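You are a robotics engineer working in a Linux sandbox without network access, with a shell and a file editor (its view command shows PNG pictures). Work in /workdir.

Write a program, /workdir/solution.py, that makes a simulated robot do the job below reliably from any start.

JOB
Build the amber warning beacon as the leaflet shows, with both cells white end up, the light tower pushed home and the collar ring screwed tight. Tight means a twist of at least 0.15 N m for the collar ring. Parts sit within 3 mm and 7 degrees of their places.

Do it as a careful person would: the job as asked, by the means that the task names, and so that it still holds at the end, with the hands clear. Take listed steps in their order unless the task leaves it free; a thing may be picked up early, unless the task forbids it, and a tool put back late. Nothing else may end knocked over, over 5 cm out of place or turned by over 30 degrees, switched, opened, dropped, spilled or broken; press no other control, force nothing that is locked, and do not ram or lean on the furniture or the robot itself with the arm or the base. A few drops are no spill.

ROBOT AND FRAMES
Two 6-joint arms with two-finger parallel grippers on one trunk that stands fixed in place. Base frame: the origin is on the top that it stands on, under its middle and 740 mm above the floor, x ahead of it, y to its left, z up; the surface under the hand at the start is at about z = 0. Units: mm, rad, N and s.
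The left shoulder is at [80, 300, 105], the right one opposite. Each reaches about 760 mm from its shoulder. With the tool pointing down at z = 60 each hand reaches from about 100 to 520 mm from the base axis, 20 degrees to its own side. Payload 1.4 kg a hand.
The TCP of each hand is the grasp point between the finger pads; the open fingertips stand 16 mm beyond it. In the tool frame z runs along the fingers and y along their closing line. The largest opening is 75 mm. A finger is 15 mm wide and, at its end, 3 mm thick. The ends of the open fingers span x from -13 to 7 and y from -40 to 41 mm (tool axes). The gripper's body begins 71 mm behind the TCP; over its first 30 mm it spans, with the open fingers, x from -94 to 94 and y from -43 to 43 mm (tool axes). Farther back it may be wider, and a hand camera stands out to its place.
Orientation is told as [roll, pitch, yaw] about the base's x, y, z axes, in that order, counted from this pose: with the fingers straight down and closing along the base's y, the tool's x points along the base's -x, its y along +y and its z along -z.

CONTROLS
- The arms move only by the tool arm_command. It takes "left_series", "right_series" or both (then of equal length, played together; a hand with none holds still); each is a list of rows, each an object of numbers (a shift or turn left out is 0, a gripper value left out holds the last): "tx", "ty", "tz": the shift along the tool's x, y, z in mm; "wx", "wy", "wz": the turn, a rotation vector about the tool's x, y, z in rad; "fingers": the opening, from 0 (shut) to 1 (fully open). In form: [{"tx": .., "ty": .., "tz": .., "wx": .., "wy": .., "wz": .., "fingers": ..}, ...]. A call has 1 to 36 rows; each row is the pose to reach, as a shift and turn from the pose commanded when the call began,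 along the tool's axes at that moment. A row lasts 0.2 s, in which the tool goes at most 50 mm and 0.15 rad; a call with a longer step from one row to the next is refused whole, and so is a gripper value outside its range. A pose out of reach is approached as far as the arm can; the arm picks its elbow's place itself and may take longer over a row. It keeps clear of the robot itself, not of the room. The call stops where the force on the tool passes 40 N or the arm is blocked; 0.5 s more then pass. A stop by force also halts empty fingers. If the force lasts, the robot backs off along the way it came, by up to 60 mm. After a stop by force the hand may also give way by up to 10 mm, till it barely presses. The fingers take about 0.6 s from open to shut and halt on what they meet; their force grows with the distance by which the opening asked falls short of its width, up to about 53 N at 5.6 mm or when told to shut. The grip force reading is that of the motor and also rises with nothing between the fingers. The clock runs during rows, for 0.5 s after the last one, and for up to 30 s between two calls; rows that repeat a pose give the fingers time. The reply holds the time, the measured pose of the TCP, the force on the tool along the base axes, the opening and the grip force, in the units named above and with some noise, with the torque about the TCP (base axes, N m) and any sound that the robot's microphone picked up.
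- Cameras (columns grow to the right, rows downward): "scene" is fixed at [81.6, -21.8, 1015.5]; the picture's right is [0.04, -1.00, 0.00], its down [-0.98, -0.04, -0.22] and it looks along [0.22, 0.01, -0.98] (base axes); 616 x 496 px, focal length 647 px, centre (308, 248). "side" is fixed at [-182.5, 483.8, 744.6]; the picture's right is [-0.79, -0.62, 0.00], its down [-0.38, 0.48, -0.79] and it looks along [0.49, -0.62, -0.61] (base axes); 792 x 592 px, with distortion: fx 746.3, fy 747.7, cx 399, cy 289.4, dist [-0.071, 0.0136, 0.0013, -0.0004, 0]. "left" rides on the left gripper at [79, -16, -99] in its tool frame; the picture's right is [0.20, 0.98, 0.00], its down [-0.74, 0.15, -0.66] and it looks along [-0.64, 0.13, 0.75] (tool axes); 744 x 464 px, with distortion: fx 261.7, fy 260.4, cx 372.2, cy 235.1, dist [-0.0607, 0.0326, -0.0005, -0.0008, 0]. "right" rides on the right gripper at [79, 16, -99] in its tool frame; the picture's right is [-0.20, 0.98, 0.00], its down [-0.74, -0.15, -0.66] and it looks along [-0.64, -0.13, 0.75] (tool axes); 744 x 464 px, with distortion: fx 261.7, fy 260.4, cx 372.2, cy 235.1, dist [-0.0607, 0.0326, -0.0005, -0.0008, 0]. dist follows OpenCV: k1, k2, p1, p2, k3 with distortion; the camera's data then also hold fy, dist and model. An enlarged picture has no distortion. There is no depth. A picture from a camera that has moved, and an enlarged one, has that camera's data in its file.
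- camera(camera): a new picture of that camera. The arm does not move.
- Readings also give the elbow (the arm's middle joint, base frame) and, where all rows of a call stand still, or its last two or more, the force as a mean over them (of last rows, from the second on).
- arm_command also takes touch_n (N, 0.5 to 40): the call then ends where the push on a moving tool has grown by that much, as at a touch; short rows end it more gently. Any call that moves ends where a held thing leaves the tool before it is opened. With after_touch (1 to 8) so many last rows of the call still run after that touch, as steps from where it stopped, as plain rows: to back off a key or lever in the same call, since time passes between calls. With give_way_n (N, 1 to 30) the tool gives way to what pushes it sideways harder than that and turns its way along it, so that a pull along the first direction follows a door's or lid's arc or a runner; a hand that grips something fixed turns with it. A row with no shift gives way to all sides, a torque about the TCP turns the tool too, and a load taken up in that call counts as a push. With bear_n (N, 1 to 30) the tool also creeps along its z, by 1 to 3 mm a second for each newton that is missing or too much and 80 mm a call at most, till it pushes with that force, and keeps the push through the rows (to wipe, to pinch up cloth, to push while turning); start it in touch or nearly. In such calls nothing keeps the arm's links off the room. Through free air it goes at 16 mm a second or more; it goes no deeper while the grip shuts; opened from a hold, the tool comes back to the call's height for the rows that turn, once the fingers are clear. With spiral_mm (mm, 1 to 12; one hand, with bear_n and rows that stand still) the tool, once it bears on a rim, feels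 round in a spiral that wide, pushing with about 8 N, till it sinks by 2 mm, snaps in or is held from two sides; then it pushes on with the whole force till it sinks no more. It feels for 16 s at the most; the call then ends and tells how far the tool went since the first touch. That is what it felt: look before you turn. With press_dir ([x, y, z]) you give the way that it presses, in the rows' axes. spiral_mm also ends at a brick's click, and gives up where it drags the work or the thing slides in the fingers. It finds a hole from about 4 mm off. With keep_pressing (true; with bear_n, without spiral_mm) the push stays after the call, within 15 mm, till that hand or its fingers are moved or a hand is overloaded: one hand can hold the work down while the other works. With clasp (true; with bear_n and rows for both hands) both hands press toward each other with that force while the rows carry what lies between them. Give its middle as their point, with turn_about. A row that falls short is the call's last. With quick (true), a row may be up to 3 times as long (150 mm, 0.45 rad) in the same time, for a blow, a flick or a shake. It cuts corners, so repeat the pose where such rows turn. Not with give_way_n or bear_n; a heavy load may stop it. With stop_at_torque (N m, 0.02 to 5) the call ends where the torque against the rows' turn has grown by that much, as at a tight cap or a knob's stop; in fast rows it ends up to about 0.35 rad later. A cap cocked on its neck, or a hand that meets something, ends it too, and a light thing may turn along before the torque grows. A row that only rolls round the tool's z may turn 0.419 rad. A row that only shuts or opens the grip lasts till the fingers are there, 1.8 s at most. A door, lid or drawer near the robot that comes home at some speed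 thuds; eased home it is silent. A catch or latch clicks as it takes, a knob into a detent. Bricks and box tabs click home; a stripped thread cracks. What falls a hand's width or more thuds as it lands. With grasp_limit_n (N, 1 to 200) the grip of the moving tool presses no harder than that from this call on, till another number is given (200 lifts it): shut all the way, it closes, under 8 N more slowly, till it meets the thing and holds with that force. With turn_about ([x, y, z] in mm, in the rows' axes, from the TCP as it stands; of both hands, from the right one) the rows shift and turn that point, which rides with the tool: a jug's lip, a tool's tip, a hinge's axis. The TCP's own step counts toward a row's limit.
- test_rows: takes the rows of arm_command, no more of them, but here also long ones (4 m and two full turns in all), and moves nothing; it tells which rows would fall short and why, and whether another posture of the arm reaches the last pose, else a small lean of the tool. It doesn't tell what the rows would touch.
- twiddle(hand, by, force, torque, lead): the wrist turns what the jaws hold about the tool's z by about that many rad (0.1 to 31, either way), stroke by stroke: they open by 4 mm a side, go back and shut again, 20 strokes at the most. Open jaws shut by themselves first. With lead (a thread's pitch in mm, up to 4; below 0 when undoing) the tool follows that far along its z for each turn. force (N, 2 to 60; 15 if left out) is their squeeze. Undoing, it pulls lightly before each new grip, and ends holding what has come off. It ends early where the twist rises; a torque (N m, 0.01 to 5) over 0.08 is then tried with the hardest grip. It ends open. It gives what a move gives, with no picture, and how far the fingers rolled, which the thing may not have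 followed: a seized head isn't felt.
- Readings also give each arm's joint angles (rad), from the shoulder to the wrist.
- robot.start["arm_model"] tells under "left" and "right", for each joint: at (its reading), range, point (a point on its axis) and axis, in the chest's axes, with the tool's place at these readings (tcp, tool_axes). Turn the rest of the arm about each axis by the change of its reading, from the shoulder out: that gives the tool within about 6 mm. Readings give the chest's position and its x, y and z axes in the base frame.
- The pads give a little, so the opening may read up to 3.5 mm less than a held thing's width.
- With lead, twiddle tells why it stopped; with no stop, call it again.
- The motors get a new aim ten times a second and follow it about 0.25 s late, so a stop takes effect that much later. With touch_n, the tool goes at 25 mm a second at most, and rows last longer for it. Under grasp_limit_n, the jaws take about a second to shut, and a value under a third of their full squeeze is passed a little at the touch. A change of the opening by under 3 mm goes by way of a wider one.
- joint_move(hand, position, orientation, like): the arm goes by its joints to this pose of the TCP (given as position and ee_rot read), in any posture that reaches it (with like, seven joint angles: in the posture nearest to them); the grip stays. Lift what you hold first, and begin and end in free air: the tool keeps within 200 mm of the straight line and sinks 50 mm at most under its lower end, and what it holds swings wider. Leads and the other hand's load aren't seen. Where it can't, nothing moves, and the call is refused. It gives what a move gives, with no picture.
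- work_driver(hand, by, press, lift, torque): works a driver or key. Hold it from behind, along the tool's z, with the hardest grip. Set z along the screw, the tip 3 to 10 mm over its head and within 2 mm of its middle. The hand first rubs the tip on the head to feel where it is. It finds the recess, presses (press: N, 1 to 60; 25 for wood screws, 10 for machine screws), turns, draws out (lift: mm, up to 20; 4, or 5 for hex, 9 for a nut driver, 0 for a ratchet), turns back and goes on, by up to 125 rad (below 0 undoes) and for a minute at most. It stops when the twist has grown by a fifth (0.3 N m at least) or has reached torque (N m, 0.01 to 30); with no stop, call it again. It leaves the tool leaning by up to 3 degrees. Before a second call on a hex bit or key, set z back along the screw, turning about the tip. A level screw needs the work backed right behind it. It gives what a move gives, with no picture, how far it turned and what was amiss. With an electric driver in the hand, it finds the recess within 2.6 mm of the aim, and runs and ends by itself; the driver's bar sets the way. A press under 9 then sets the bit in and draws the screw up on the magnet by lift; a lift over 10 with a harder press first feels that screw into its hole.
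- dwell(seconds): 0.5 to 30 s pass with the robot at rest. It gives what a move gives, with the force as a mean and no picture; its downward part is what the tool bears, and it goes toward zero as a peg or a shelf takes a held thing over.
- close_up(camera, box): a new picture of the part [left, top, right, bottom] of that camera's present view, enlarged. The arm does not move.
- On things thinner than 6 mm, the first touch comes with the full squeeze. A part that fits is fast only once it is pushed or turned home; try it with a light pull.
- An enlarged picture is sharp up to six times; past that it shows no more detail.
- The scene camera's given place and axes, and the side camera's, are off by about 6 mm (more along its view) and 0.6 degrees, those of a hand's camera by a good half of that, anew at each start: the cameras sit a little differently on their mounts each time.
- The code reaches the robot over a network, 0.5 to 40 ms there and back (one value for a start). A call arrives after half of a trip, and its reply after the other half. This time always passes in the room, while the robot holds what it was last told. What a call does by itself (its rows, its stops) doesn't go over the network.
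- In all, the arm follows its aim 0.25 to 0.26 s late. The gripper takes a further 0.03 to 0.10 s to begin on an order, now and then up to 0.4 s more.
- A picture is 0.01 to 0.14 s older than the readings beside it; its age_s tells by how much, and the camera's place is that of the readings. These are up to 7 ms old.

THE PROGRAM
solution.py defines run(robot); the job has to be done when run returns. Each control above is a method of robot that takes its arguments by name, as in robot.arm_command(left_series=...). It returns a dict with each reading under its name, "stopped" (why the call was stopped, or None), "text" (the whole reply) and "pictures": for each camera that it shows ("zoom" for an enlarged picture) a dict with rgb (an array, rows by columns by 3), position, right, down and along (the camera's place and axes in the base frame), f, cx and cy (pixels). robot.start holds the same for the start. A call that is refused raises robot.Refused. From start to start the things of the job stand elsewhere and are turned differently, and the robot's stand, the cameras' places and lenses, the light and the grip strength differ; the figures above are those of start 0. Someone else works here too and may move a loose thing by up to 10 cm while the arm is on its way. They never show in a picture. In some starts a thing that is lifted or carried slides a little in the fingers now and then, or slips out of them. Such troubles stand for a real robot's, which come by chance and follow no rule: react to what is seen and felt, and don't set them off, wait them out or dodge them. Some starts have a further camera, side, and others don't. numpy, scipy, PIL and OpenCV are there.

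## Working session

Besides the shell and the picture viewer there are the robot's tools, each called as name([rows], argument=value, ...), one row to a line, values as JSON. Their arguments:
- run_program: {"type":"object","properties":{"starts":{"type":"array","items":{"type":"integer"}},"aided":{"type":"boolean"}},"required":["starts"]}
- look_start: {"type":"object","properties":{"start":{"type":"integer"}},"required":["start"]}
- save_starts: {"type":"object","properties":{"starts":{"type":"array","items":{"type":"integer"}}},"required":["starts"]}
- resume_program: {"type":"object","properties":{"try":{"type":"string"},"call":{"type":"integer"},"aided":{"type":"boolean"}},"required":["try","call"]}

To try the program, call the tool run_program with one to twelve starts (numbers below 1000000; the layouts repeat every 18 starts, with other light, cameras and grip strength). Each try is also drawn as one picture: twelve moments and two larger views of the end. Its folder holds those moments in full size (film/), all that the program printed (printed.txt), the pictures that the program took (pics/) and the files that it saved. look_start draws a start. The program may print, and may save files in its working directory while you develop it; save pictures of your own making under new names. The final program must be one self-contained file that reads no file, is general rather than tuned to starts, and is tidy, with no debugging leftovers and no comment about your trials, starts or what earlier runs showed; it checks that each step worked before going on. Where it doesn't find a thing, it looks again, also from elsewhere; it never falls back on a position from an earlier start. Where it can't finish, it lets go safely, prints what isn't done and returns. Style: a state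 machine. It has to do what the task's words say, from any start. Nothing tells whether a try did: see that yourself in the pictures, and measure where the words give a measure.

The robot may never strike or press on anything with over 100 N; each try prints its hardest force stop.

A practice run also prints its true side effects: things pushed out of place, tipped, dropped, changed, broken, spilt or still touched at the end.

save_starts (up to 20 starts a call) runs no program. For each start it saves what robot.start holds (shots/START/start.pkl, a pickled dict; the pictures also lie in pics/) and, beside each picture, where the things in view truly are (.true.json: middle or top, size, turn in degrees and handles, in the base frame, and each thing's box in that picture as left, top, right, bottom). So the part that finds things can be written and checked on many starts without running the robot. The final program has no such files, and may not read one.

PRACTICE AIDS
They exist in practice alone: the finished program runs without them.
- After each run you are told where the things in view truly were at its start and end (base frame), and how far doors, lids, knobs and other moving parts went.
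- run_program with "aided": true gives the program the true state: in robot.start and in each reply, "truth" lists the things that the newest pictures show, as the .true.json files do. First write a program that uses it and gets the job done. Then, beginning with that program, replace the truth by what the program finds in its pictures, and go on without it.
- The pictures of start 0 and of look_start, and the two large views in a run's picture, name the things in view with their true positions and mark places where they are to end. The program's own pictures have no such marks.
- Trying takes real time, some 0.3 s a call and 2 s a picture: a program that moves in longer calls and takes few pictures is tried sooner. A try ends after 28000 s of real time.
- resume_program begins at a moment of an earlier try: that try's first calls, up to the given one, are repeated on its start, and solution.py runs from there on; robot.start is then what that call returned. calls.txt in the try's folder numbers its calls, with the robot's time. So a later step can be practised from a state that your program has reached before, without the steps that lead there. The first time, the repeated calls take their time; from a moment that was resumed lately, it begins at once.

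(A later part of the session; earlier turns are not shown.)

```bash
cd /workdir && ls && wc -l src/*.py exp/*.py && cat build.sh
```

```text
__pycache__
build.sh
exp
kin.py
mont.py
pics
runs
sh.sh
shots
show_truth.py
solution.py
src
start0
    22 src/00_head.py
    73 src/05_geom.py
   140 src/10_shapes.py
    79 src/12_parts.py
   168 src/20_vision.py
   270 src/30_arm.py
    83 src/35_calib.py
   131 src/40_world.py
   216 src/50_plan.py
   174 src/60_skills.py
    51 exp/a_fric.py
    86 exp/ba.py
    33 exp/common.py
    97 exp/dev.py
    22 exp/e1.py
    13 exp/e2.py
    21 exp/e_fric.py
     9 exp/ecommon.py
     8 exp/errs.py
    28 exp/errs2.py
    36 exp/fingers.py
    61 exp/lib0.py
    45 exp/measure.py
    47 exp/shapes_p.py
    11 exp/t1.py
    22 exp/t2.py
    15 exp/t_fingers.py
  1961 total
#!/bin/bash
# build.sh [dev file]: concatenates src into solution.py; a dev file is appended for practice runs
cd /workdir
cat src/[0-9]*.py | python -c "import sys;print(sys.stdin.read().rstrip())" > solution.py
for f in "$@"; do echo >> solution.py; echo >> solution.py; cat "$f" >> solution.py; done
python -m py_compile solution.py && wc -l solution.py
```

```bash
cd /workdir && cat src/00_head.py src/05_geom.py src/10_shapes.py src/12_parts.py
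```

```text
"""Builds the amber warning beacon: cells, flasher board, light tower, seal ring, lens and collar ring.

Parts are found in the fixed cameras and then measured in enlarged hand-camera pictures by fitting their
outlines. The same pictures calibrate each arm, whose readings are some degrees off. A state machine takes the
leaflet's steps in order, looks at the result of each one, and repeats what did not work.
Units: mm, rad, N. Poses are 4 x 4 matrices in the base frame.
"""
import functools
import itertools

import cv2
import numpy as np
from scipy import ndimage

UP = np.array([0.0, 0.0, 1.0])
DEG = np.pi / 180


class Setback(Exception):
    """A step did not work out; the state machine looks again and decides what to repeat."""


# ---------------------------------------------------------------- geometry

def rot(vector):
    return cv2.Rodrigues(np.asarray(vector, float))[0]


def rotvec(matrix):
    return cv2.Rodrigues(np.ascontiguousarray(matrix[:3, :3]))[0].ravel()


def frame(position=(0, 0, 0), rotation=None):
    pose = np.eye(4)
    pose[:3, 3] = position
    if rotation is not None:
        pose[:3, :3] = rotation
    return pose


def upright(position, yaw=0.0):
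    return frame(position, rot(UP * yaw))


def inverse(pose):
    return frame(-pose[:3, :3].T @ pose[:3, 3], pose[:3, :3].T)


def apply(pose, points):
    return np.asarray(points, float) @ pose[:3, :3].T + pose[:3, 3]


def shifted(pose, shift):
    return frame(pose[:3, 3] + shift, pose[:3, :3])


def nudged(pose, twist):
    """The pose shifted by twist[:3] and turned about its own origin by twist[3:], both in base axes."""
    return frame(pose[:3, 3] + twist[:3], rot(twist[3:]) @ pose[:3, :3])


def twist_to(start, end):
    return np.r_[end[:3, 3] - start[:3, 3], rotvec(end[:3, :3] @ start[:3, :3].T)]


def unit(vectors):
    vectors = np.asarray(vectors, float)
    return vectors / np.maximum(np.linalg.norm(vectors, axis=-1, keepdims=True), 1e-9)


def norm(vector):
    return float(np.linalg.norm(vector))


def wrapped(angle, period=2 * np.pi):
    return (angle + period / 2) % period - period / 2


def yaw_of(pose):
    return float(np.arctan2(pose[1, 0] - pose[0, 1], pose[0, 0] + pose[1, 1]))


def tilt_of(pose):
    return float(np.arccos(np.clip(pose[2, 2], -1, 1)))


def first(items):
    return items[0]


def orthonormal(matrix):
    u, _, v = np.linalg.svd(matrix)
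    return u @ v


# ---------------------------------------------------------------- shapes

# What tells the two sides of an edge apart: weights on the logarithms of red, green and blue.
CUES = {
    "dark": (-0.5, -0.5, -0.5),
    "faint": (-1.5, -1.5, -1.5),
    "light": (0.5, 0.5, 0.5),
    "white": (3.0, -2.0, 0.5),
    "yellow": (0.5, 0.5, -1.0),
    "blue": (-1.0, 0.0, 1.0),
    "red": (1.5, -1.5, 0.0),
    "amber": (1.5, -0.5, -1.0),
}
SIDES = {"in": (-1, 0), "out": (1, 0), "up": (0, 1), "down": (0, -1)}


class Rim:
    """A level circle. Its cue colour lies to `side`; `arc` may keep only the half near to or far from the eye."""

    def __init__(self, radius, z, cue, side="in", arc=None, at=(0, 0)):
        self.radius, self.centre, self.cue, self.side, self.arc = radius, np.array([*at, z], float), cue, side, arc
        self.count = int(np.clip(2 * np.pi * radius / 1.4, 16, 90))

    def sample(self, eye):
        angles = (np.arange(self.count) + 0.5) * 2 * np.pi / self.count
        radial = np.stack([np.cos(angles), np.sin(angles), 0 * angles], 1)
        points = self.centre + self.radius * radial
        facing = (unit(eye - points) * radial).sum(1)
        keep = {None: np.ones(self.count, bool), "near": facing > 0.08, "far": facing < 0.0}[self.arc]
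        outward, upward = SIDES[self.side]
        return points, np.cross(UP, radial), outward * radial + upward * UP, keep


class Flank:
    """The two outlines of an upright cylinder or cone, from (radius, z) `low` to `high`."""

    def __init__(self, low, high, cue, at=(0, 0)):
        self.low, self.high, self.cue, self.at = low, high, cue, np.array([*at, 0], float)
        self.count = int(np.clip(abs(high[1] - low[1]) / 1.4, 2, 24))

    def sample(self, eye):
        (r0, z0), (r1, z1) = self.low, self.high
        slope = (r1 - r0) / (z1 - z0)
        away = eye - self.at
        cosine = (r0 + slope * (away[2] - z0)) / max(np.hypot(*away[:2]), 1e-6)
        angles = np.arctan2(away[1], away[0]) + np.repeat([-1, 1], self.count) * np.arccos(np.clip(cosine, -1, 1))
        radial = np.stack([np.cos(angles), np.sin(angles), 0 * angles], 1)
        heights = np.tile((np.arange(self.count) + 0.5) / self.count, 2)[:, None] * (z1 - z0)
        points = self.at + (r0 + slope * heights) * radial + (z0 + heights) * UP
        return points, unit(UP + slope * radial), -radial, np.full(len(points), abs(cosine) < 0.95)


class Line:
    """A straight edge with its cue colour toward `side`; it counts only where the eye sees the face `shown`
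    and does not see the face `hidden` (both are outward normals)."""

    def __init__(self, start, end, cue, side, shown=None, hidden=None):
        self.start, self.end, self.side = np.array(start, float), np.array(end, float), np.array(side, float)
        self.cue, self.shown, self.hidden = cue, shown, hidden
        self.count = int(np.clip(norm(self.end - self.start) / 1.4, 2, 24))

    def sample(self, eye):
        along = self.end - self.start
        points = self.start + (np.arange(self.count)[:, None] + 0.5) / self.count * along
        sight = unit(eye - self.start - along / 2)
        keep = ((self.shown is None or sight @ self.shown > 0.15)
                and (self.hidden is None or sight @ self.hidden < 0.02))
        ones = np.ones((self.count, 1))
        return points, ones * unit(along), ones * self.side, np.full(self.count, keep)


def outline(corners, cue, shown):
    """The edges of a flat polygon filled with the cue colour."""
    corners = np.array(corners, float)
    return [Line(a, b, cue, corners.mean(0) - (a + b) / 2, shown=np.array(shown, float))
            for a, b in zip(corners, np.roll(corners, -1, 0))]


def box_outline(low, high, cue):
    """The edges of a box, each counted where it parts a face that is seen from one that is not."""
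    bounds, axes, edges = np.array([low, high], float), np.eye(3), []
    for face, other in itertools.permutations(range(3), 2):
        along = 3 - face - other
        for i, j in itertools.product((0, 1), repeat=2):
            ends = np.zeros((2, 3))
            ends[:, face], ends[:, other], ends[:, along] = bounds[i, face], bounds[j, other], bounds[:, along]
            shown, hidden = (2 * i - 1) * axes[face], (2 * j - 1) * axes[other]
            edges.append(Line(*ends, cue, -hidden, shown, hidden))
    return edges


class Tube:
    """An upright solid of revolution with straight walls."""

    def __init__(self, radius, z0, z1, bore=0.0, at=(0, 0)):
        self.radius, self.z0, self.z1, self.bore, self.at = radius, z0, z1, bore, at

    def distance(self, points):
        r = np.hypot(points[..., 0] - self.at[0], points[..., 1] - self.at[1])
        sideways = np.maximum(r - self.radius, self.bore - r) if self.bore else r - self.radius
        return np.maximum(sideways, np.maximum(self.z0 - points[..., 2], points[..., 2] - self.z1))


class Box:
    def __init__(self, low, high):
        self.low, self.high = np.array(low, float), np.array(high, float)

    def distance(self, points):
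        return np.maximum(self.low - points, points - self.high).max(-1)


class Wedge:
    """A board that leans back from its lower edge, which runs along y, with all that lies behind it."""

    def __init__(self, half_width, height, lean):
        self.half_width, self.height, self.lean = half_width, height, lean

    def distance(self, points):
        x, y, z = points[..., 0], points[..., 1], points[..., 2]
        return np.max([z * np.sin(self.lean) - x * np.cos(self.lean), np.abs(y) - self.half_width, z - self.height], 0)


class Shape:
    """The edges by which a thing is recognised, the solids that it fills, and the turn about its z after which
    it looks the same again (0 for a round thing)."""

    def __init__(self, edges, solids, period=0.0):
        self.edges, self.solids, self.period = edges, solids, period
        if edges:
            samples = [edge.sample(np.array([300.0, 0, 300]))[0] for edge in edges]
            self.cues = np.concatenate([[list(CUES).index(edge.cue)] * len(points) for edge, points in zip(edges, samples)])
            self.cloud = np.vstack(samples)[::3]

    def distance(self, points):
        return np.min([solid.distance(points) for solid in self.solids], 0)

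    def sample(self, eye):
        return [np.concatenate(column) for column in zip(*(edge.sample(eye) for edge in self.edges))]


# ---------------------------------------------------------------- the parts, each in its own frame (z up, 0 at its foot)

WELL_X, WELL_FLOOR, NECK_TOP = 9.2, 38.0, 53.3
POST_Y, POST_SHOULDER, POST_TIP = 14.4, 65.5, 74.0
SEAL_HEIGHT = 3.0
SOCKET_TOP, TOWER_HALF, TOWER_HEIGHT, BLADE_LENGTH = 11.6, 6.3, 23.6, 8.1
SEAT_HEIGHTS = {"board": POST_SHOULDER, "tower": POST_SHOULDER + SOCKET_TOP, "seal": 44.0, "lens": 47.0, "collar": 41.0}


def base_shape():
    edges = [Rim(29.75, 0, "dark", "up", "near"), Rim(29.75, 7.65, "dark", "in", "far"),
             Flank((29.75, 0), (29.75, 7.65), "dark"), Rim(27.2, 7.65, "yellow", "up", "near"),
             Flank((27.3, 15), (27.3, 32), "yellow"), Rim(24.65, 33, "yellow", "out", "near"),
             Flank((24.9, 38), (24.9, 43), "dark"), Rim(24.8, 44, "dark", "in", "far"),
             Rim(20.05, NECK_TOP, "dark", "in", "far"), Rim(20.05, NECK_TOP, "faint", "down", "near")]
    solids = [Tube(29.75, 0, 7.65), Tube(27.2, 0, 32.7), Tube(24.65, 0, 44), Tube(20.05, 0, NECK_TOP - 0.8)]
    for k in (-1, 1):
        well, post = (k * WELL_X, 0), (0, k * POST_Y)
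        edges += [Rim(8.5, NECK_TOP, "faint", "in", "near", well), Rim(8.15, NECK_TOP - 0.8, "faint", "in", "far", well),
                  Flank((2.65, NECK_TOP), (2.65, POST_SHOULDER), "faint", post),
                  Flank((1.66, POST_SHOULDER), (1.66, 70.8), "dark", post),
                  Flank((1.66, 70.8), (0.4, POST_TIP), "dark", post)]
        solids += [Tube(2.65, 0, POST_SHOULDER, at=post), Tube(1.66, 0, 71, at=post), Tube(0.9, 0, POST_TIP, at=post)]
    return Shape(edges, solids, np.pi)


def cell_shape():
    return Shape([Rim(7.5, 0, "blue", "up", "near"), Flank((7.5, 0), (7.5, 18.1), "blue"),
                  Rim(7.5, 18.1, "blue", "down", "near"), Flank((7.5, 18.1), (7.5, 25.5), "white"),
                  Rim(7.5, 25.5, "white", "in", "far"), Rim(4.2, 25.5, "blue"), Rim(2.9, 26.6, "blue", "out"),
                  Rim(7.5, 0, "blue", "in", "far")],
                 [Tube(7.5, 0, 25.5), Tube(2.9, 0, 26.6)])


def board_shape():
    socket = (-8.48, -6.0, 1.3), (8.48, 6.0, SOCKET_TOP)
    edges = [Rim(18.55, 1.3, "white", "in", "far"), Rim(18.55, -0.2, "white", "up", "near")] + box_outline(*socket, "dark")
    for y in (-POST_Y, POST_Y):
        edges += [Rim(3.25, 1.3, "yellow", at=(0, y)), Rim(2.3, 1.3, "yellow", "out", at=(0, y))]
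    return Shape(edges, [Tube(18.55, -0.3, 1.4), Box(*socket)], np.pi)


def tower_shape():
    """The foot of the tower is that of its white body; the blades reach below it."""
    body = (-TOWER_HALF, -TOWER_HALF, 0), (TOWER_HALF, TOWER_HALF, TOWER_HEIGHT)
    edges = box_outline(*body, "white")
    for quarter, z in itertools.product(range(4), (4.4, 11.8, 19.2)):
        turn = rot(UP * quarter * np.pi / 2)
        lamp = [(TOWER_HALF + 0.35, 2.57 * a, z + 2.57 * b) for a, b in ((-1, -1), (1, -1), (1, 1), (-1, 1))]
        edges += outline(lamp @ turn.T, "yellow", turn[:, 0])
    for x in (-3.35, 3.35):
        edges += [Line((x + k * 1.52, 0, 0), (x + k * 1.52, 0, 2 - BLADE_LENGTH), "yellow", (-k, 0, 0)) for k in (-1, 1)]
        edges += [Line((x - 0.4, 0, -BLADE_LENGTH), (x + 0.4, 0, -BLADE_LENGTH), "yellow", UP)]
    return Shape(edges, [Box(*body)], np.pi)


def seal_shape():
    return Shape([Rim(24.85, 0, "red", "up", "near"), Rim(24.85, SEAL_HEIGHT, "red", "in", "far"),
                  Rim(20.55, SEAL_HEIGHT, "red", "out", "near"), Rim(20.55, SEAL_HEIGHT, "light", "out", "far")],
                 [Tube(24.85, 0, SEAL_HEIGHT, 20.55)])


def lens_shape():
    return Shape([Rim(24.8, 0, "amber", "up", "near"), Flank((22.2, 14), (21.25, 52), "amber"),
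                  Rim(19.8, 58.7, "amber", "in", "far")],
                 [Tube(24.8, 0, 2.5), Tube(21.2, 0, 55), Tube(19.3, 0, 58.2), Tube(12, 0, 62)])


def collar_shape():
    return Shape([Rim(29.45, 0, "dark", "up", "near"), Flank((29.25, 2), (29.25, 17.5), "dark"),
                  Rim(28.25, 19.5, "dark", "in", "far"), Rim(23.05, 19.5, "dark", "out", "near"),
                  Rim(25.8, 0, "dark", "up", "far")],
                 [Tube(29.2, 0, 17, 26.0), Tube(28.2, 17, 19.5, 23.05)])


SHAPES = {"base": base_shape(), "cell": cell_shape(), "board": board_shape(), "tower": tower_shape(),
          "seal": seal_shape(), "lens": lens_shape(), "collar": collar_shape()}
```

```bash
cd /workdir && cat src/20_vision.py src/30_arm.py
```

```text
# ---------------------------------------------------------------- pictures and fitting

RAY_STEPS = np.r_[np.arange(0.6, 6, 0.6), np.arange(6, 36, 1.2), np.arange(36, 120, 3.0)]
CUE_WEIGHTS = np.array(list(CUES.values()), np.float32)


def camera_pose(picture):
    axes = np.array([picture["right"], picture["down"], picture["along"]], float).T
    return frame(picture["position"], orthonormal(axes))


class View:
    """A picture with the pose of its camera and the things, as (shape, pose), that may hide others in it."""

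    def __init__(self, picture, pose=None, screens=()):
        self.rgb = picture["rgb"].astype(np.float32)
        self.logs = np.log(cv2.GaussianBlur(self.rgb, (0, 0), 1.0) + 12)
        self.size = np.array(self.rgb.shape[1::-1])
        self.pose = camera_pose(picture) if pose is None else pose
        self.focal = np.array([picture["f"], picture.get("fy", picture["f"])], float)
        self.centre = np.array([picture["cx"], picture["cy"]], float) - 0.5
        self.dist = np.array(picture.get("dist", np.zeros(5)), float)
        self.screens = list(screens)

    @property
    def eye(self):
        return self.pose[:3, 3]

    def project(self, points):
        local = apply(inverse(self.pose), points)
        flat = np.clip(local[..., :2] / np.maximum(local[..., 2:], 1e-3), -3, 3)
        square = (flat ** 2).sum(-1, keepdims=True)
        return flat * (1 + self.dist[0] * square + self.dist[1] * square ** 2) * self.focal + self.centre

    def on_plane(self, pixels, z):
        seen = flat = (np.asarray(pixels, float) - self.centre) / self.focal
        for _ in range(6):
            square = (flat ** 2).sum(-1, keepdims=True)
            flat = seen / (1 + self.dist[0] * square + self.dist[1] * square ** 2)
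        rays = np.concatenate([flat, np.ones_like(flat[..., :1])], -1) @ self.pose[:3, :3].T
        return self.eye + rays * (z - self.eye[2]) / np.minimum(rays[..., 2:], -1e-3)

    def scale(self, point):
        """Pixels per mm at a point."""
        return self.focal[0] / max(apply(inverse(self.pose), point)[2], 1.0)

    def holds(self, pixels, margin=3):
        return ((pixels > margin) & (pixels < self.size - 1 - margin)).all(-1)

    def hidden(self, points, screens):
        rays = points[:, None] + RAY_STEPS[:, None] * unit(self.eye - points)[:, None]
        covered = np.zeros(len(points), bool)
        for shape, pose in screens:
            covered |= (shape.distance(apply(inverse(pose), rays)) < -0.12).any(1)
        return covered

    def read(self, image, pixels):
        pixels = pixels.astype(np.float32)
        return cv2.remap(image, pixels[..., 0], pixels[..., 1], cv2.INTER_LINEAR, borderMode=cv2.BORDER_REPLICATE)


class Trace:
    """The points of a shape's edges that a view shows, with their places and normals in the picture."""

    def __init__(self, view, shape, pose, chosen=None):
        points, tangents, sides, keep = shape.sample(apply(inverse(pose), view.eye))
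        points = apply(pose, points)
        if chosen is None:
            chosen = np.flatnonzero(keep)
            chosen = chosen[~view.hidden(points[chosen], [(shape, pose)] + view.screens)]
        self.chosen, self.points, self.cues = chosen, points[chosen], shape.cues[chosen]
        self.pixels = view.project(self.points)
        ahead = unit(view.project(self.points + 0.1 * tangents[chosen] @ pose[:3, :3].T) - self.pixels)
        inward = view.project(self.points + 0.1 * unit(sides[chosen]) @ pose[:3, :3].T) - self.pixels
        normals = ahead[:, ::-1] * [1, -1]
        self.normals = normals * np.sign((normals * inward).sum(1))[:, None]


def find_edges(view, trace, reach):
    """For each traced point: how far along its normal the picture's edge lies, and how strong that edge is."""
    half = int(np.ceil(reach)) + 4
    offsets = np.arange(-half, half + 1)
    along = trace.normals[:, ::-1] * [1, -1]
    pixels = trace.pixels[:, None] + offsets[:, None] * trace.normals[:, None]
    colours = np.mean([view.read(view.rgb, pixels + k * along[:, None]) for k in (-2, -1, 0, 1, 2)], 0)
    signal = (np.log(colours + 12) * CUE_WEIGHTS[trace.cues][:, None]).sum(-1)
    rise = 3 * ndimage.gaussian_filter1d(signal, 1.2, axis=1, order=1, mode="nearest")
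    peaks = (rise >= np.roll(rise, 1, 1)) & (rise >= np.roll(rise, -1, 1)) & (np.abs(offsets) <= half - 4)
    merit = np.where(peaks, np.tanh(rise / 0.4), -1) * np.exp(-(offsets / reach) ** 2)
    best, rows = merit.argmax(1).clip(4, 2 * half - 4), np.arange(len(merit))
    window = colours[rows[:, None], best[:, None] + np.arange(-4, 5)]
    step = window[:, 6] - window[:, 2]
    slopes = np.maximum((np.diff(window, axis=1) * step[:, None]).sum(-1), 0) ** 2
    slopes *= [0.2, 0.8, 1, 1, 1, 1, 0.8, 0.2]
    fine = (slopes * np.arange(-3.5, 4)).sum(1) / np.maximum(slopes.sum(1), 1e-6)
    strength = np.where(merit[rows, best] > 0, rise[rows, best], 0) * view.holds(trace.pixels)
    return offsets[best] + fine, strength


class Fit:
    """A fitted pose, the share of edge points that were met, and the pose's information matrix."""

    def __init__(self, pose, quality=0.0, count=0, information=None):
        self.pose, self.quality, self.count = pose, quality, count
        self.information = np.zeros((6, 6)) if information is None else information


def fit(view, shape, pose, spread, reach=2.0):
    """Draws a shape's edges onto those of the picture. `spread` tells how well the pose is known: six
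    deviations (shift and turn, base axes) or their covariance; `reach` is the first search range in mm."""
    spread = np.asarray(spread, float)
    prior = np.diag(1 / spread ** 2) if spread.ndim == 1 else np.linalg.inv(spread)
    if not shape.period:
        prior[3:, 3:] += 1e6 * np.outer(pose[:3, 2], pose[:3, 2])
    scale, start, chosen = view.scale(pose[:3, 3]), pose, None
    ranges = np.geomspace(max(reach * scale, 2.5), max(0.3 * scale, 2.0), 7)
    for turn, span in enumerate(ranges):
        trace = Trace(view, shape, pose, None if turn in (0, 3) else chosen)
        chosen = trace.chosen
        if len(chosen) < 8:
            return Fit(start)
        gaps, strength = find_edges(view, trace, span)
        arms = trace.points - pose[:3, 3]
        moves = [np.broadcast_to(axis, arms.shape) for axis in np.eye(3)] + [np.cross(axis, arms) for axis in np.eye(3)]
        jacobian = np.stack([((view.project(trace.points + 1e-3 * move) - trace.pixels) * trace.normals).sum(1) / 1e-3
                             for move in moves], 1)
        trust = np.clip((strength - 0.05) / 0.25, 0, 1)
        twist, drift = np.zeros(6), twist_to(start, pose)
        for width in np.geomspace(span, max(span / 4, 0.9), 5):
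            weights = trust / (1 + ((gaps - jacobian @ twist) / width) ** 2) ** 2 / (2 * width) ** 2
            information = (jacobian.T * weights) @ jacobian
            twist = np.linalg.solve(information + prior, (jacobian.T * weights) @ gaps - prior @ drift)
        pose = nudged(pose, twist)
    met = (np.abs(gaps - jacobian @ twist) < max(0.22 * scale, 1.2)) & (strength > 0.12)
    shown = view.holds(trace.pixels)
    return Fit(pose, met.sum() / max(shown.sum(), 0.5 * len(shown)), int(met.sum()), information)


def search(view, shape, pose, radius, grain=1.5):
    """Slides a shape over the picture, by up to `radius` mm on the level; gives the best score and pose."""
    trace = Trace(view, shape, pose)
    if len(trace.chosen) < 8:
        return -1.0, pose
    centre = trace.points.mean(0)
    scale = view.scale(centre)
    gap = max(grain * scale * 0.8, 1.0)
    steps = np.arange(-np.ceil(radius / grain), np.ceil(radius / grain) + 1) * grain
    shifts = np.array([(x, y, 0) for x in steps for y in steps if np.hypot(x, y) <= radius + 1e-6])
    slides = view.project(centre + shifts) - view.project(centre)
    some = slice(None, None, max(1, len(trace.chosen) // 110))
    pixels, normals = trace.pixels[some] + slides[:, None], gap * trace.normals[some]
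    contrast = view.read(view.logs, pixels + normals) - view.read(view.logs, pixels - normals)
    scores = (np.tanh((contrast * CUE_WEIGHTS[trace.cues[some]]).sum(-1) / 0.5) * view.holds(pixels)).mean(1)
    return float(scores.max()), shifted(pose, shifts[scores.argmax()])


def find(view, shape, pose, doubt):
    """Searches for a shape as far from `pose` as the covariance `doubt` allows, and fits it."""
    radius = 3 * np.sqrt(max(doubt[0, 0], doubt[1, 1]))
    period = 2 * np.pi if tilt_of(pose) > 1 else shape.period
    steps = int(min(3 * np.sqrt(doubt[5, 5]), period / 2) / (12 * DEG))
    guesses = [nudged(pose, np.r_[np.zeros(5), k * 12 * DEG]) for k in range(-steps, steps + 1)]
    found = [search(view, shape, guess, radius, np.clip(radius / 10, 0.8, 2.5)) for guess in guesses]
    guesses = [guess for _, guess in sorted(found, key=lambda item: -item[0])[:4]] + [pose]
    guesses = [fit(view, shape, guess, doubt, np.clip(radius / 5, 1.5, 3)).pose for guess in guesses]
    return max((fit(view, shape, guess, doubt, 1.0) for guess in guesses), key=lambda result: result.quality)


# ---------------------------------------------------------------- the arms

TOOL_DOWN = np.diag([-1.0, 1.0, -1.0])
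UPPER_ARM, FOREARM, WRIST, HAND = 264.0, np.array([-60.0, 0, 245.0]), 74.0, np.array([44.0, 0, 166.2])
FULL_OPENING, FINGERTIP = 75.0, 16.0
# Along a finger: z, the x of its slanting back edge, and its thickness. Its straight front edge is at x = 7.
FINGER_Z = np.array([-76, -62, -52, -45, -33, -10, 16.0])
FINGER_BACK = np.array([-96, -94, -64, -56, -45, -27.5, -4.7])
FINGER_THICKNESS = np.array([27, 27, 24.5, 21.6, 16.7, 7.3, 2.9])
# How far an arm may be off: six joint zeros, a shift and turn of its foot, a shift and turn of its tool.
ARM_ERRORS = np.r_[[3 * DEG] * 6, [15.0] * 3, [1.2 * DEG] * 3, [1.5] * 3, [0.4 * DEG] * 3]


class Fingers:
    """Both fingers at one opening, as a solid in the tool frame, grown by `margin`."""

    def __init__(self, opening, margin):
        self.opening, self.margin = opening, margin

    def distance(self, points):
        x, y, z = points[..., 0], np.abs(points[..., 1]) - self.opening / 2, points[..., 2]
        return np.max([x - 7, np.interp(z, FINGER_Z, FINGER_BACK) - x, -y, y - np.interp(z, FINGER_Z, FINGER_THICKNESS),
                       z - FINGERTIP], 0) - self.margin


def finger_shape(opening):
    edges = []
    for k in (-1, 1):
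        def at(x, y, z):
            return x, k * (opening / 2 + y), z
        edges += [Line(at(7, 3.22, 14), at(7.2, 7.32, -9.5), "dark", (0, -k, 0)),
                  Line(at(7.2, 8.15, -12.5), at(7.5, 21.6, -45), "dark", (0, -k, 0)),
                  Line(at(5.5, 0, 15.7), at(-3.2, 0, 15.7), "dark", -UP), Line(at(7, 1, 16), at(7, 1.8, 16), "dark", -UP),
                  Line(at(-6.2, 0, 14.3), at(-31, 0.86, -14), "dark", (1, 0, -0.5))]
    return Shape(edges, [Fingers(opening, -1.5)], np.pi)


@functools.lru_cache(None)
def hand_spheres(opening, side):
    """The gripper and its camera as rows of x, y, z and radius in the tool frame."""
    rows = []
    for z, k in itertools.product((16, 13, 10, 6, 2, -3, -10, -18, -26, -35, -45, -54, -62), (-1, 1)):
        back, thickness = np.interp(z, FINGER_Z, FINGER_BACK), np.interp(z, FINGER_Z, FINGER_THICKNESS)
        for x in np.linspace(back, 7, 2 + int((7 - back) / (3.0 if z > 0 else 9.0))):
            rows += [(x, k * (opening / 2 + y), z, 0) for y in (0, thickness)]
    wide = max(opening / 2 + 13, 30)
    rows += [(x, y, -85, 15) for x in np.linspace(-83, 0, 5) for y in np.linspace(-wide, wide, 5)]
    rows += [(-50, 0, -120, 44), (-44, 0, -160, 38), (87, 17 if side == "right" else -17, -108, 21)]
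    rows += [(x, 0, -122, 16) for x in (5, 30, 55)]
    return np.array(rows, float)


def cross_matrix(v):
    return np.array([[0, -v[2], v[1]], [v[2], 0, -v[0]], [-v[1], v[0], 0]])


class Arm:
    """One arm. Joint angles are as read; poses are true ones, as far as `errors` is calibrated."""

    def __init__(self, link, side):
        self.link, self.side = link, side
        start = link.reply
        model = start["arm_model"][side]
        self.foot = np.array(start["chest position"]) + [*model["point"][0][:2], 0]
        self.limits = np.array(model["range"])[[0, 1, 3, 4, 5, 6]]
        self.limits[4] -= np.pi / 2
        if side == "left":
            self.limits[0] = -self.limits[0, ::-1]
        self.errors = np.zeros(18)
        self.command, self.lag = self.reading, np.zeros(6)
        self.home = self.joints
        self.picture = start["pictures"][side]
        self.mount = inverse(self.reading) @ camera_pose(self.picture)
        self.held, self.calibrated, self.known_outline = None, False, (None, None)

    @property
    def reading(self):
        roll, pitch, yaw = self.link.reply[self.side + "_ee_rot"]
        turn = rot([0, 0, yaw]) @ rot([0, pitch, 0]) @ rot([roll, 0, 0])
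        return frame(self.link.reply[self.side + "_position"], turn @ TOOL_DOWN)

    @property
    def joints(self):
        return self.solve(self.reading, strict=False)

    @property
    def opening(self):
        return self.link.reply[self.side + "_width"]

    @property
    def pose(self):
        return self.pose_at(self.joints)

    @property
    def camera(self):
        return self.pose @ self.mount

    @property
    def handicap(self):
        """What it adds to the cost of a plan to use this arm."""
        return 0.0 if self.calibrated else 3.0

    @property
    def outline(self):
        """The arm as it stands, in a few spheres."""
        if self.known_outline[0] is not self.link.reply:
            hand = hand_spheres(FULL_OPENING, self.side)[::4]
            spheres = np.vstack([np.c_[apply(self.pose, hand[:, :3]), hand[:, 3] + 5], self.link_spheres(self.joints)])
            self.known_outline = self.link.reply, spheres
        return self.known_outline[1]

    def chain(self, q):
        """The ideal arm: its tool pose, and each joint's axis and a point on it."""
        x, y = np.eye(3)[:2]
        base = rot(UP * q[0])
        upper, fore, wrist = (base @ rot(y * angle) for angle in np.cumsum(q[1:4]))
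        tool = wrist @ rot(x * q[4]) @ rot(UP * q[5])
        points = np.cumsum([self.foot, 20 * base[:, 0], UPPER_ARM * upper[:, 2], fore @ FOREARM, WRIST * wrist[:, 2],
                            0 * UP], 0)
        axes = np.array([UP, base[:, 1], base[:, 1], base[:, 1], wrist[:, 0], tool[:, 2]])
        return frame(points[5] + tool @ HAND, tool), axes, points

    def solve(self, pose, strict=True):
        """The ideal arm's joints for a tool pose; None where it is out of reach, if strict."""
        wrist = pose[:3, 3] - pose[:3, :3] @ HAND - self.foot
        swing = np.arctan2(wrist[1], wrist[0])
        local = rot(-UP * swing) @ pose[:3, :3]
        pitch = np.arctan2(local[0, 2], local[2, 2])
        out, high = np.hypot(*wrist[:2]) - 20 - WRIST * np.sin(pitch), wrist[2] - WRIST * np.cos(pitch)
        fore = norm(FOREARM)
        cosine = (out ** 2 + high ** 2 - UPPER_ARM ** 2 - fore ** 2) / (2 * UPPER_ARM * fore)
        if strict and abs(cosine) > 0.93:
            return None
        bend = np.arccos(np.clip(cosine, -1, 1))
        shoulder = np.arctan2(out, high) - np.arctan2(fore * np.sin(bend), UPPER_ARM + fore * np.cos(bend))
        elbow = bend - np.arctan2(FOREARM[0], FOREARM[2])
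        return np.array([swing, shoulder, elbow, wrapped(pitch - shoulder - elbow),
                         np.arcsin(np.clip(-local[1, 2], -1, 1)), np.arctan2(local[1, 0], local[1, 1])])

    def corrections(self):
        foot = nudged(frame(self.foot), self.errors[6:12]) @ frame(-self.foot)
        return foot, nudged(np.eye(4), self.errors[12:])

    def pose_at(self, q):
        foot, tool = self.corrections()
        return foot @ self.chain(q + self.errors[:6])[0] @ tool

    def joints_for(self, pose, margin=0.0):
        """The readings at which the tool truly has this pose, or None where that is beyond the arm."""
        foot, tool = self.corrections()
        true = self.solve(inverse(foot) @ pose @ inverse(tool))
        if true is None:
            return None
        q = true - self.errors[:6]
        return q if min(self.slack(q), self.slack(true)) >= margin else None

    def slack(self, q):
        return min((q - self.limits[:, 0]).min(), (self.limits[:, 1] - q).min())

    def error_jacobian(self, q, point):
        """How a point that rides with the tool is shifted and turned by each of the arm's errors."""
        pose, axes, points = self.chain(q + self.errors[:6])
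        blocks = [np.vstack([np.cross(axes, point - points).T, axes.T])]
        for turn, origin in ((np.eye(3), self.foot), (pose[:3, :3], pose[:3, 3])):
            blocks.append(np.block([[turn, -cross_matrix(point - origin) @ turn], [np.zeros((3, 3)), turn]]))
        return np.hstack(blocks)

    def link_spheres(self, q):
        _, axes, points = self.chain(q + self.errors[:6])
        points = apply(self.corrections()[0], points)
        centres = [*np.linspace(points[1], points[2], 6)[1:], *np.linspace(points[2], points[3], 6)[1:],
                   (points[3] + points[4]) / 2 - 40 * axes[4], points[4] - 40 * axes[4]]
        return np.c_[centres, np.full(len(centres), 42.0)]

    def play(self, path, fingers=None, adapt=True, **options):
        """Runs through these joint angles, a row each, and tells why the call stopped, if it did. With `adapt`,
        most of what the arm falls short by is made up for in the next call."""
        back, rows = inverse(self.command), []
        for q in path:
            goal = self.chain(q - self.lag)[0]
            step = back @ goal
            rows.append(dict(zip(("tx", "ty", "tz", "wx", "wy", "wz"), map(float, (*step[:3, 3], *rotvec(step))))))
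            if fingers is not None:
                rows[-1]["fingers"] = float(np.clip(fingers / FULL_OPENING, 0, 1))
        stopped = self.link.call("arm_command", **{self.side + "_series": rows}, **options)["stopped"]
        self.command = self.chain(self.joints - self.lag)[0] if stopped else goal
        if adapt and not stopped:
            self.lag += 0.6 * (self.joints - path[-1])
        return stopped

    def sweep(self, waypoints, fingers=None):
        """Moves by the joints through these postures, at an easy pace."""
        path = [self.joints]
        for q in waypoints:
            dense = np.linspace(path[-1], q, 9)
            poses = [self.chain(step)[0] for step in dense]
            twists = np.array([twist_to(a, b) for a, b in zip(poses, poses[1:])])
            effort = max(np.linalg.norm(twists[:, :3], axis=1).max() / 30, np.linalg.norm(twists[:, 3:], axis=1).max() / 0.12)
            path += list(np.linspace(path[-1], q, int(8 * effort) + 2)[1:])
        path = path[1:-1] + [path[-2] * 0.3 + path[-1] * 0.7, path[-1]]
        for first in range(0, len(path), 36):
            if self.play(path[first:first + 36], fingers, adapt=first + 36 >= len(path)):
                raise Setback(f"the {self.side} arm was stopped on its way")

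    def line(self, goal, step):
        """The postures along a straight way to a pose, `step` mm apart."""
        start = self.pose
        twist = twist_to(start, goal)
        count = int(max(norm(twist[:3]) / step, norm(twist[3:]) / 0.1)) + 1
        path = [self.joints_for(nudged(start, twist * (k + 1) / count)) for k in range(count)]
        if any(q is None for q in path):
            raise Setback(f"a pose is out of the {self.side} arm's reach")
        return path

    def glide(self, goal, step=12.0, tolerance=None, fingers=None):
        """Goes straight to a pose and, if a tolerance is given, corrects until it is that near."""
        for _ in range(6):
            if self.play(self.line(goal, step), fingers):
                raise Setback(f"the {self.side} hand ran into something")
            if tolerance is None or norm(twist_to(self.pose, goal)[:3]) < tolerance:
                return

    def stay(self, rows=1, fingers=None, **options):
        return self.play([self.solve(self.command, strict=False) + self.lag] * rows, fingers, adapt=False, **options)

    def open_to(self, opening):
        """Sets the empty fingers to an opening and waits for them."""
        for _ in range(3):
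            if abs(self.opening - opening) > 1.5:
                self.stay(1, opening)

    def snap(self, points, pad):
        """An enlarged picture of these points, with `pad` mm to spare around them."""
        wide = View(self.picture, self.camera)
        pixels, spare = wide.project(points), pad * wide.scale(points.mean(0))
        low, high = pixels.min(0) - spare, pixels.max(0) + spare
        size = wide.size * np.clip(((high - low) / wide.size).max(), 1 / 5.9, 1)
        corner = np.clip((low + high - size) / 2, 0, wide.size - size)
        return View(self.link.close_up(self.side, [*corner, *(corner + size)]), self.camera)

    def find_fingers(self):
        """Corrects the camera's place on the hand by where it sees the open fingers."""
        shape, pose = finger_shape(self.opening), self.pose
        view = self.snap(apply(pose, shape.cloud[shape.cloud[:, 2] > -16]), 8)
        spread = np.r_[[5.0] * 3, [0.006] * 3]
        result = fit(view, shape, search(view, shape, pose, 9, 1.0)[1], spread, 3.0)
        result = fit(view, shape, result.pose, spread, 1.0)
        if result.quality > 0.55:
            self.mount = inverse(result.pose) @ self.camera
        return result.quality > 0.55


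class Link:
    """The way to the robot; keeps the newest readings."""

    def __init__(self, robot):
        self.robot, self.reply = robot, robot.start

    def call(self, control, **arguments):
        reply = getattr(self.robot, control)(**arguments)
        self.reply = {**self.reply, **reply}
        return reply

    def close_up(self, camera, box):
        return self.robot.close_up(camera=camera, box=[int(edge) for edge in box])["pictures"]["zoom"]

    def camera(self, camera):
        return self.robot.camera(camera=camera)["pictures"][camera]
```

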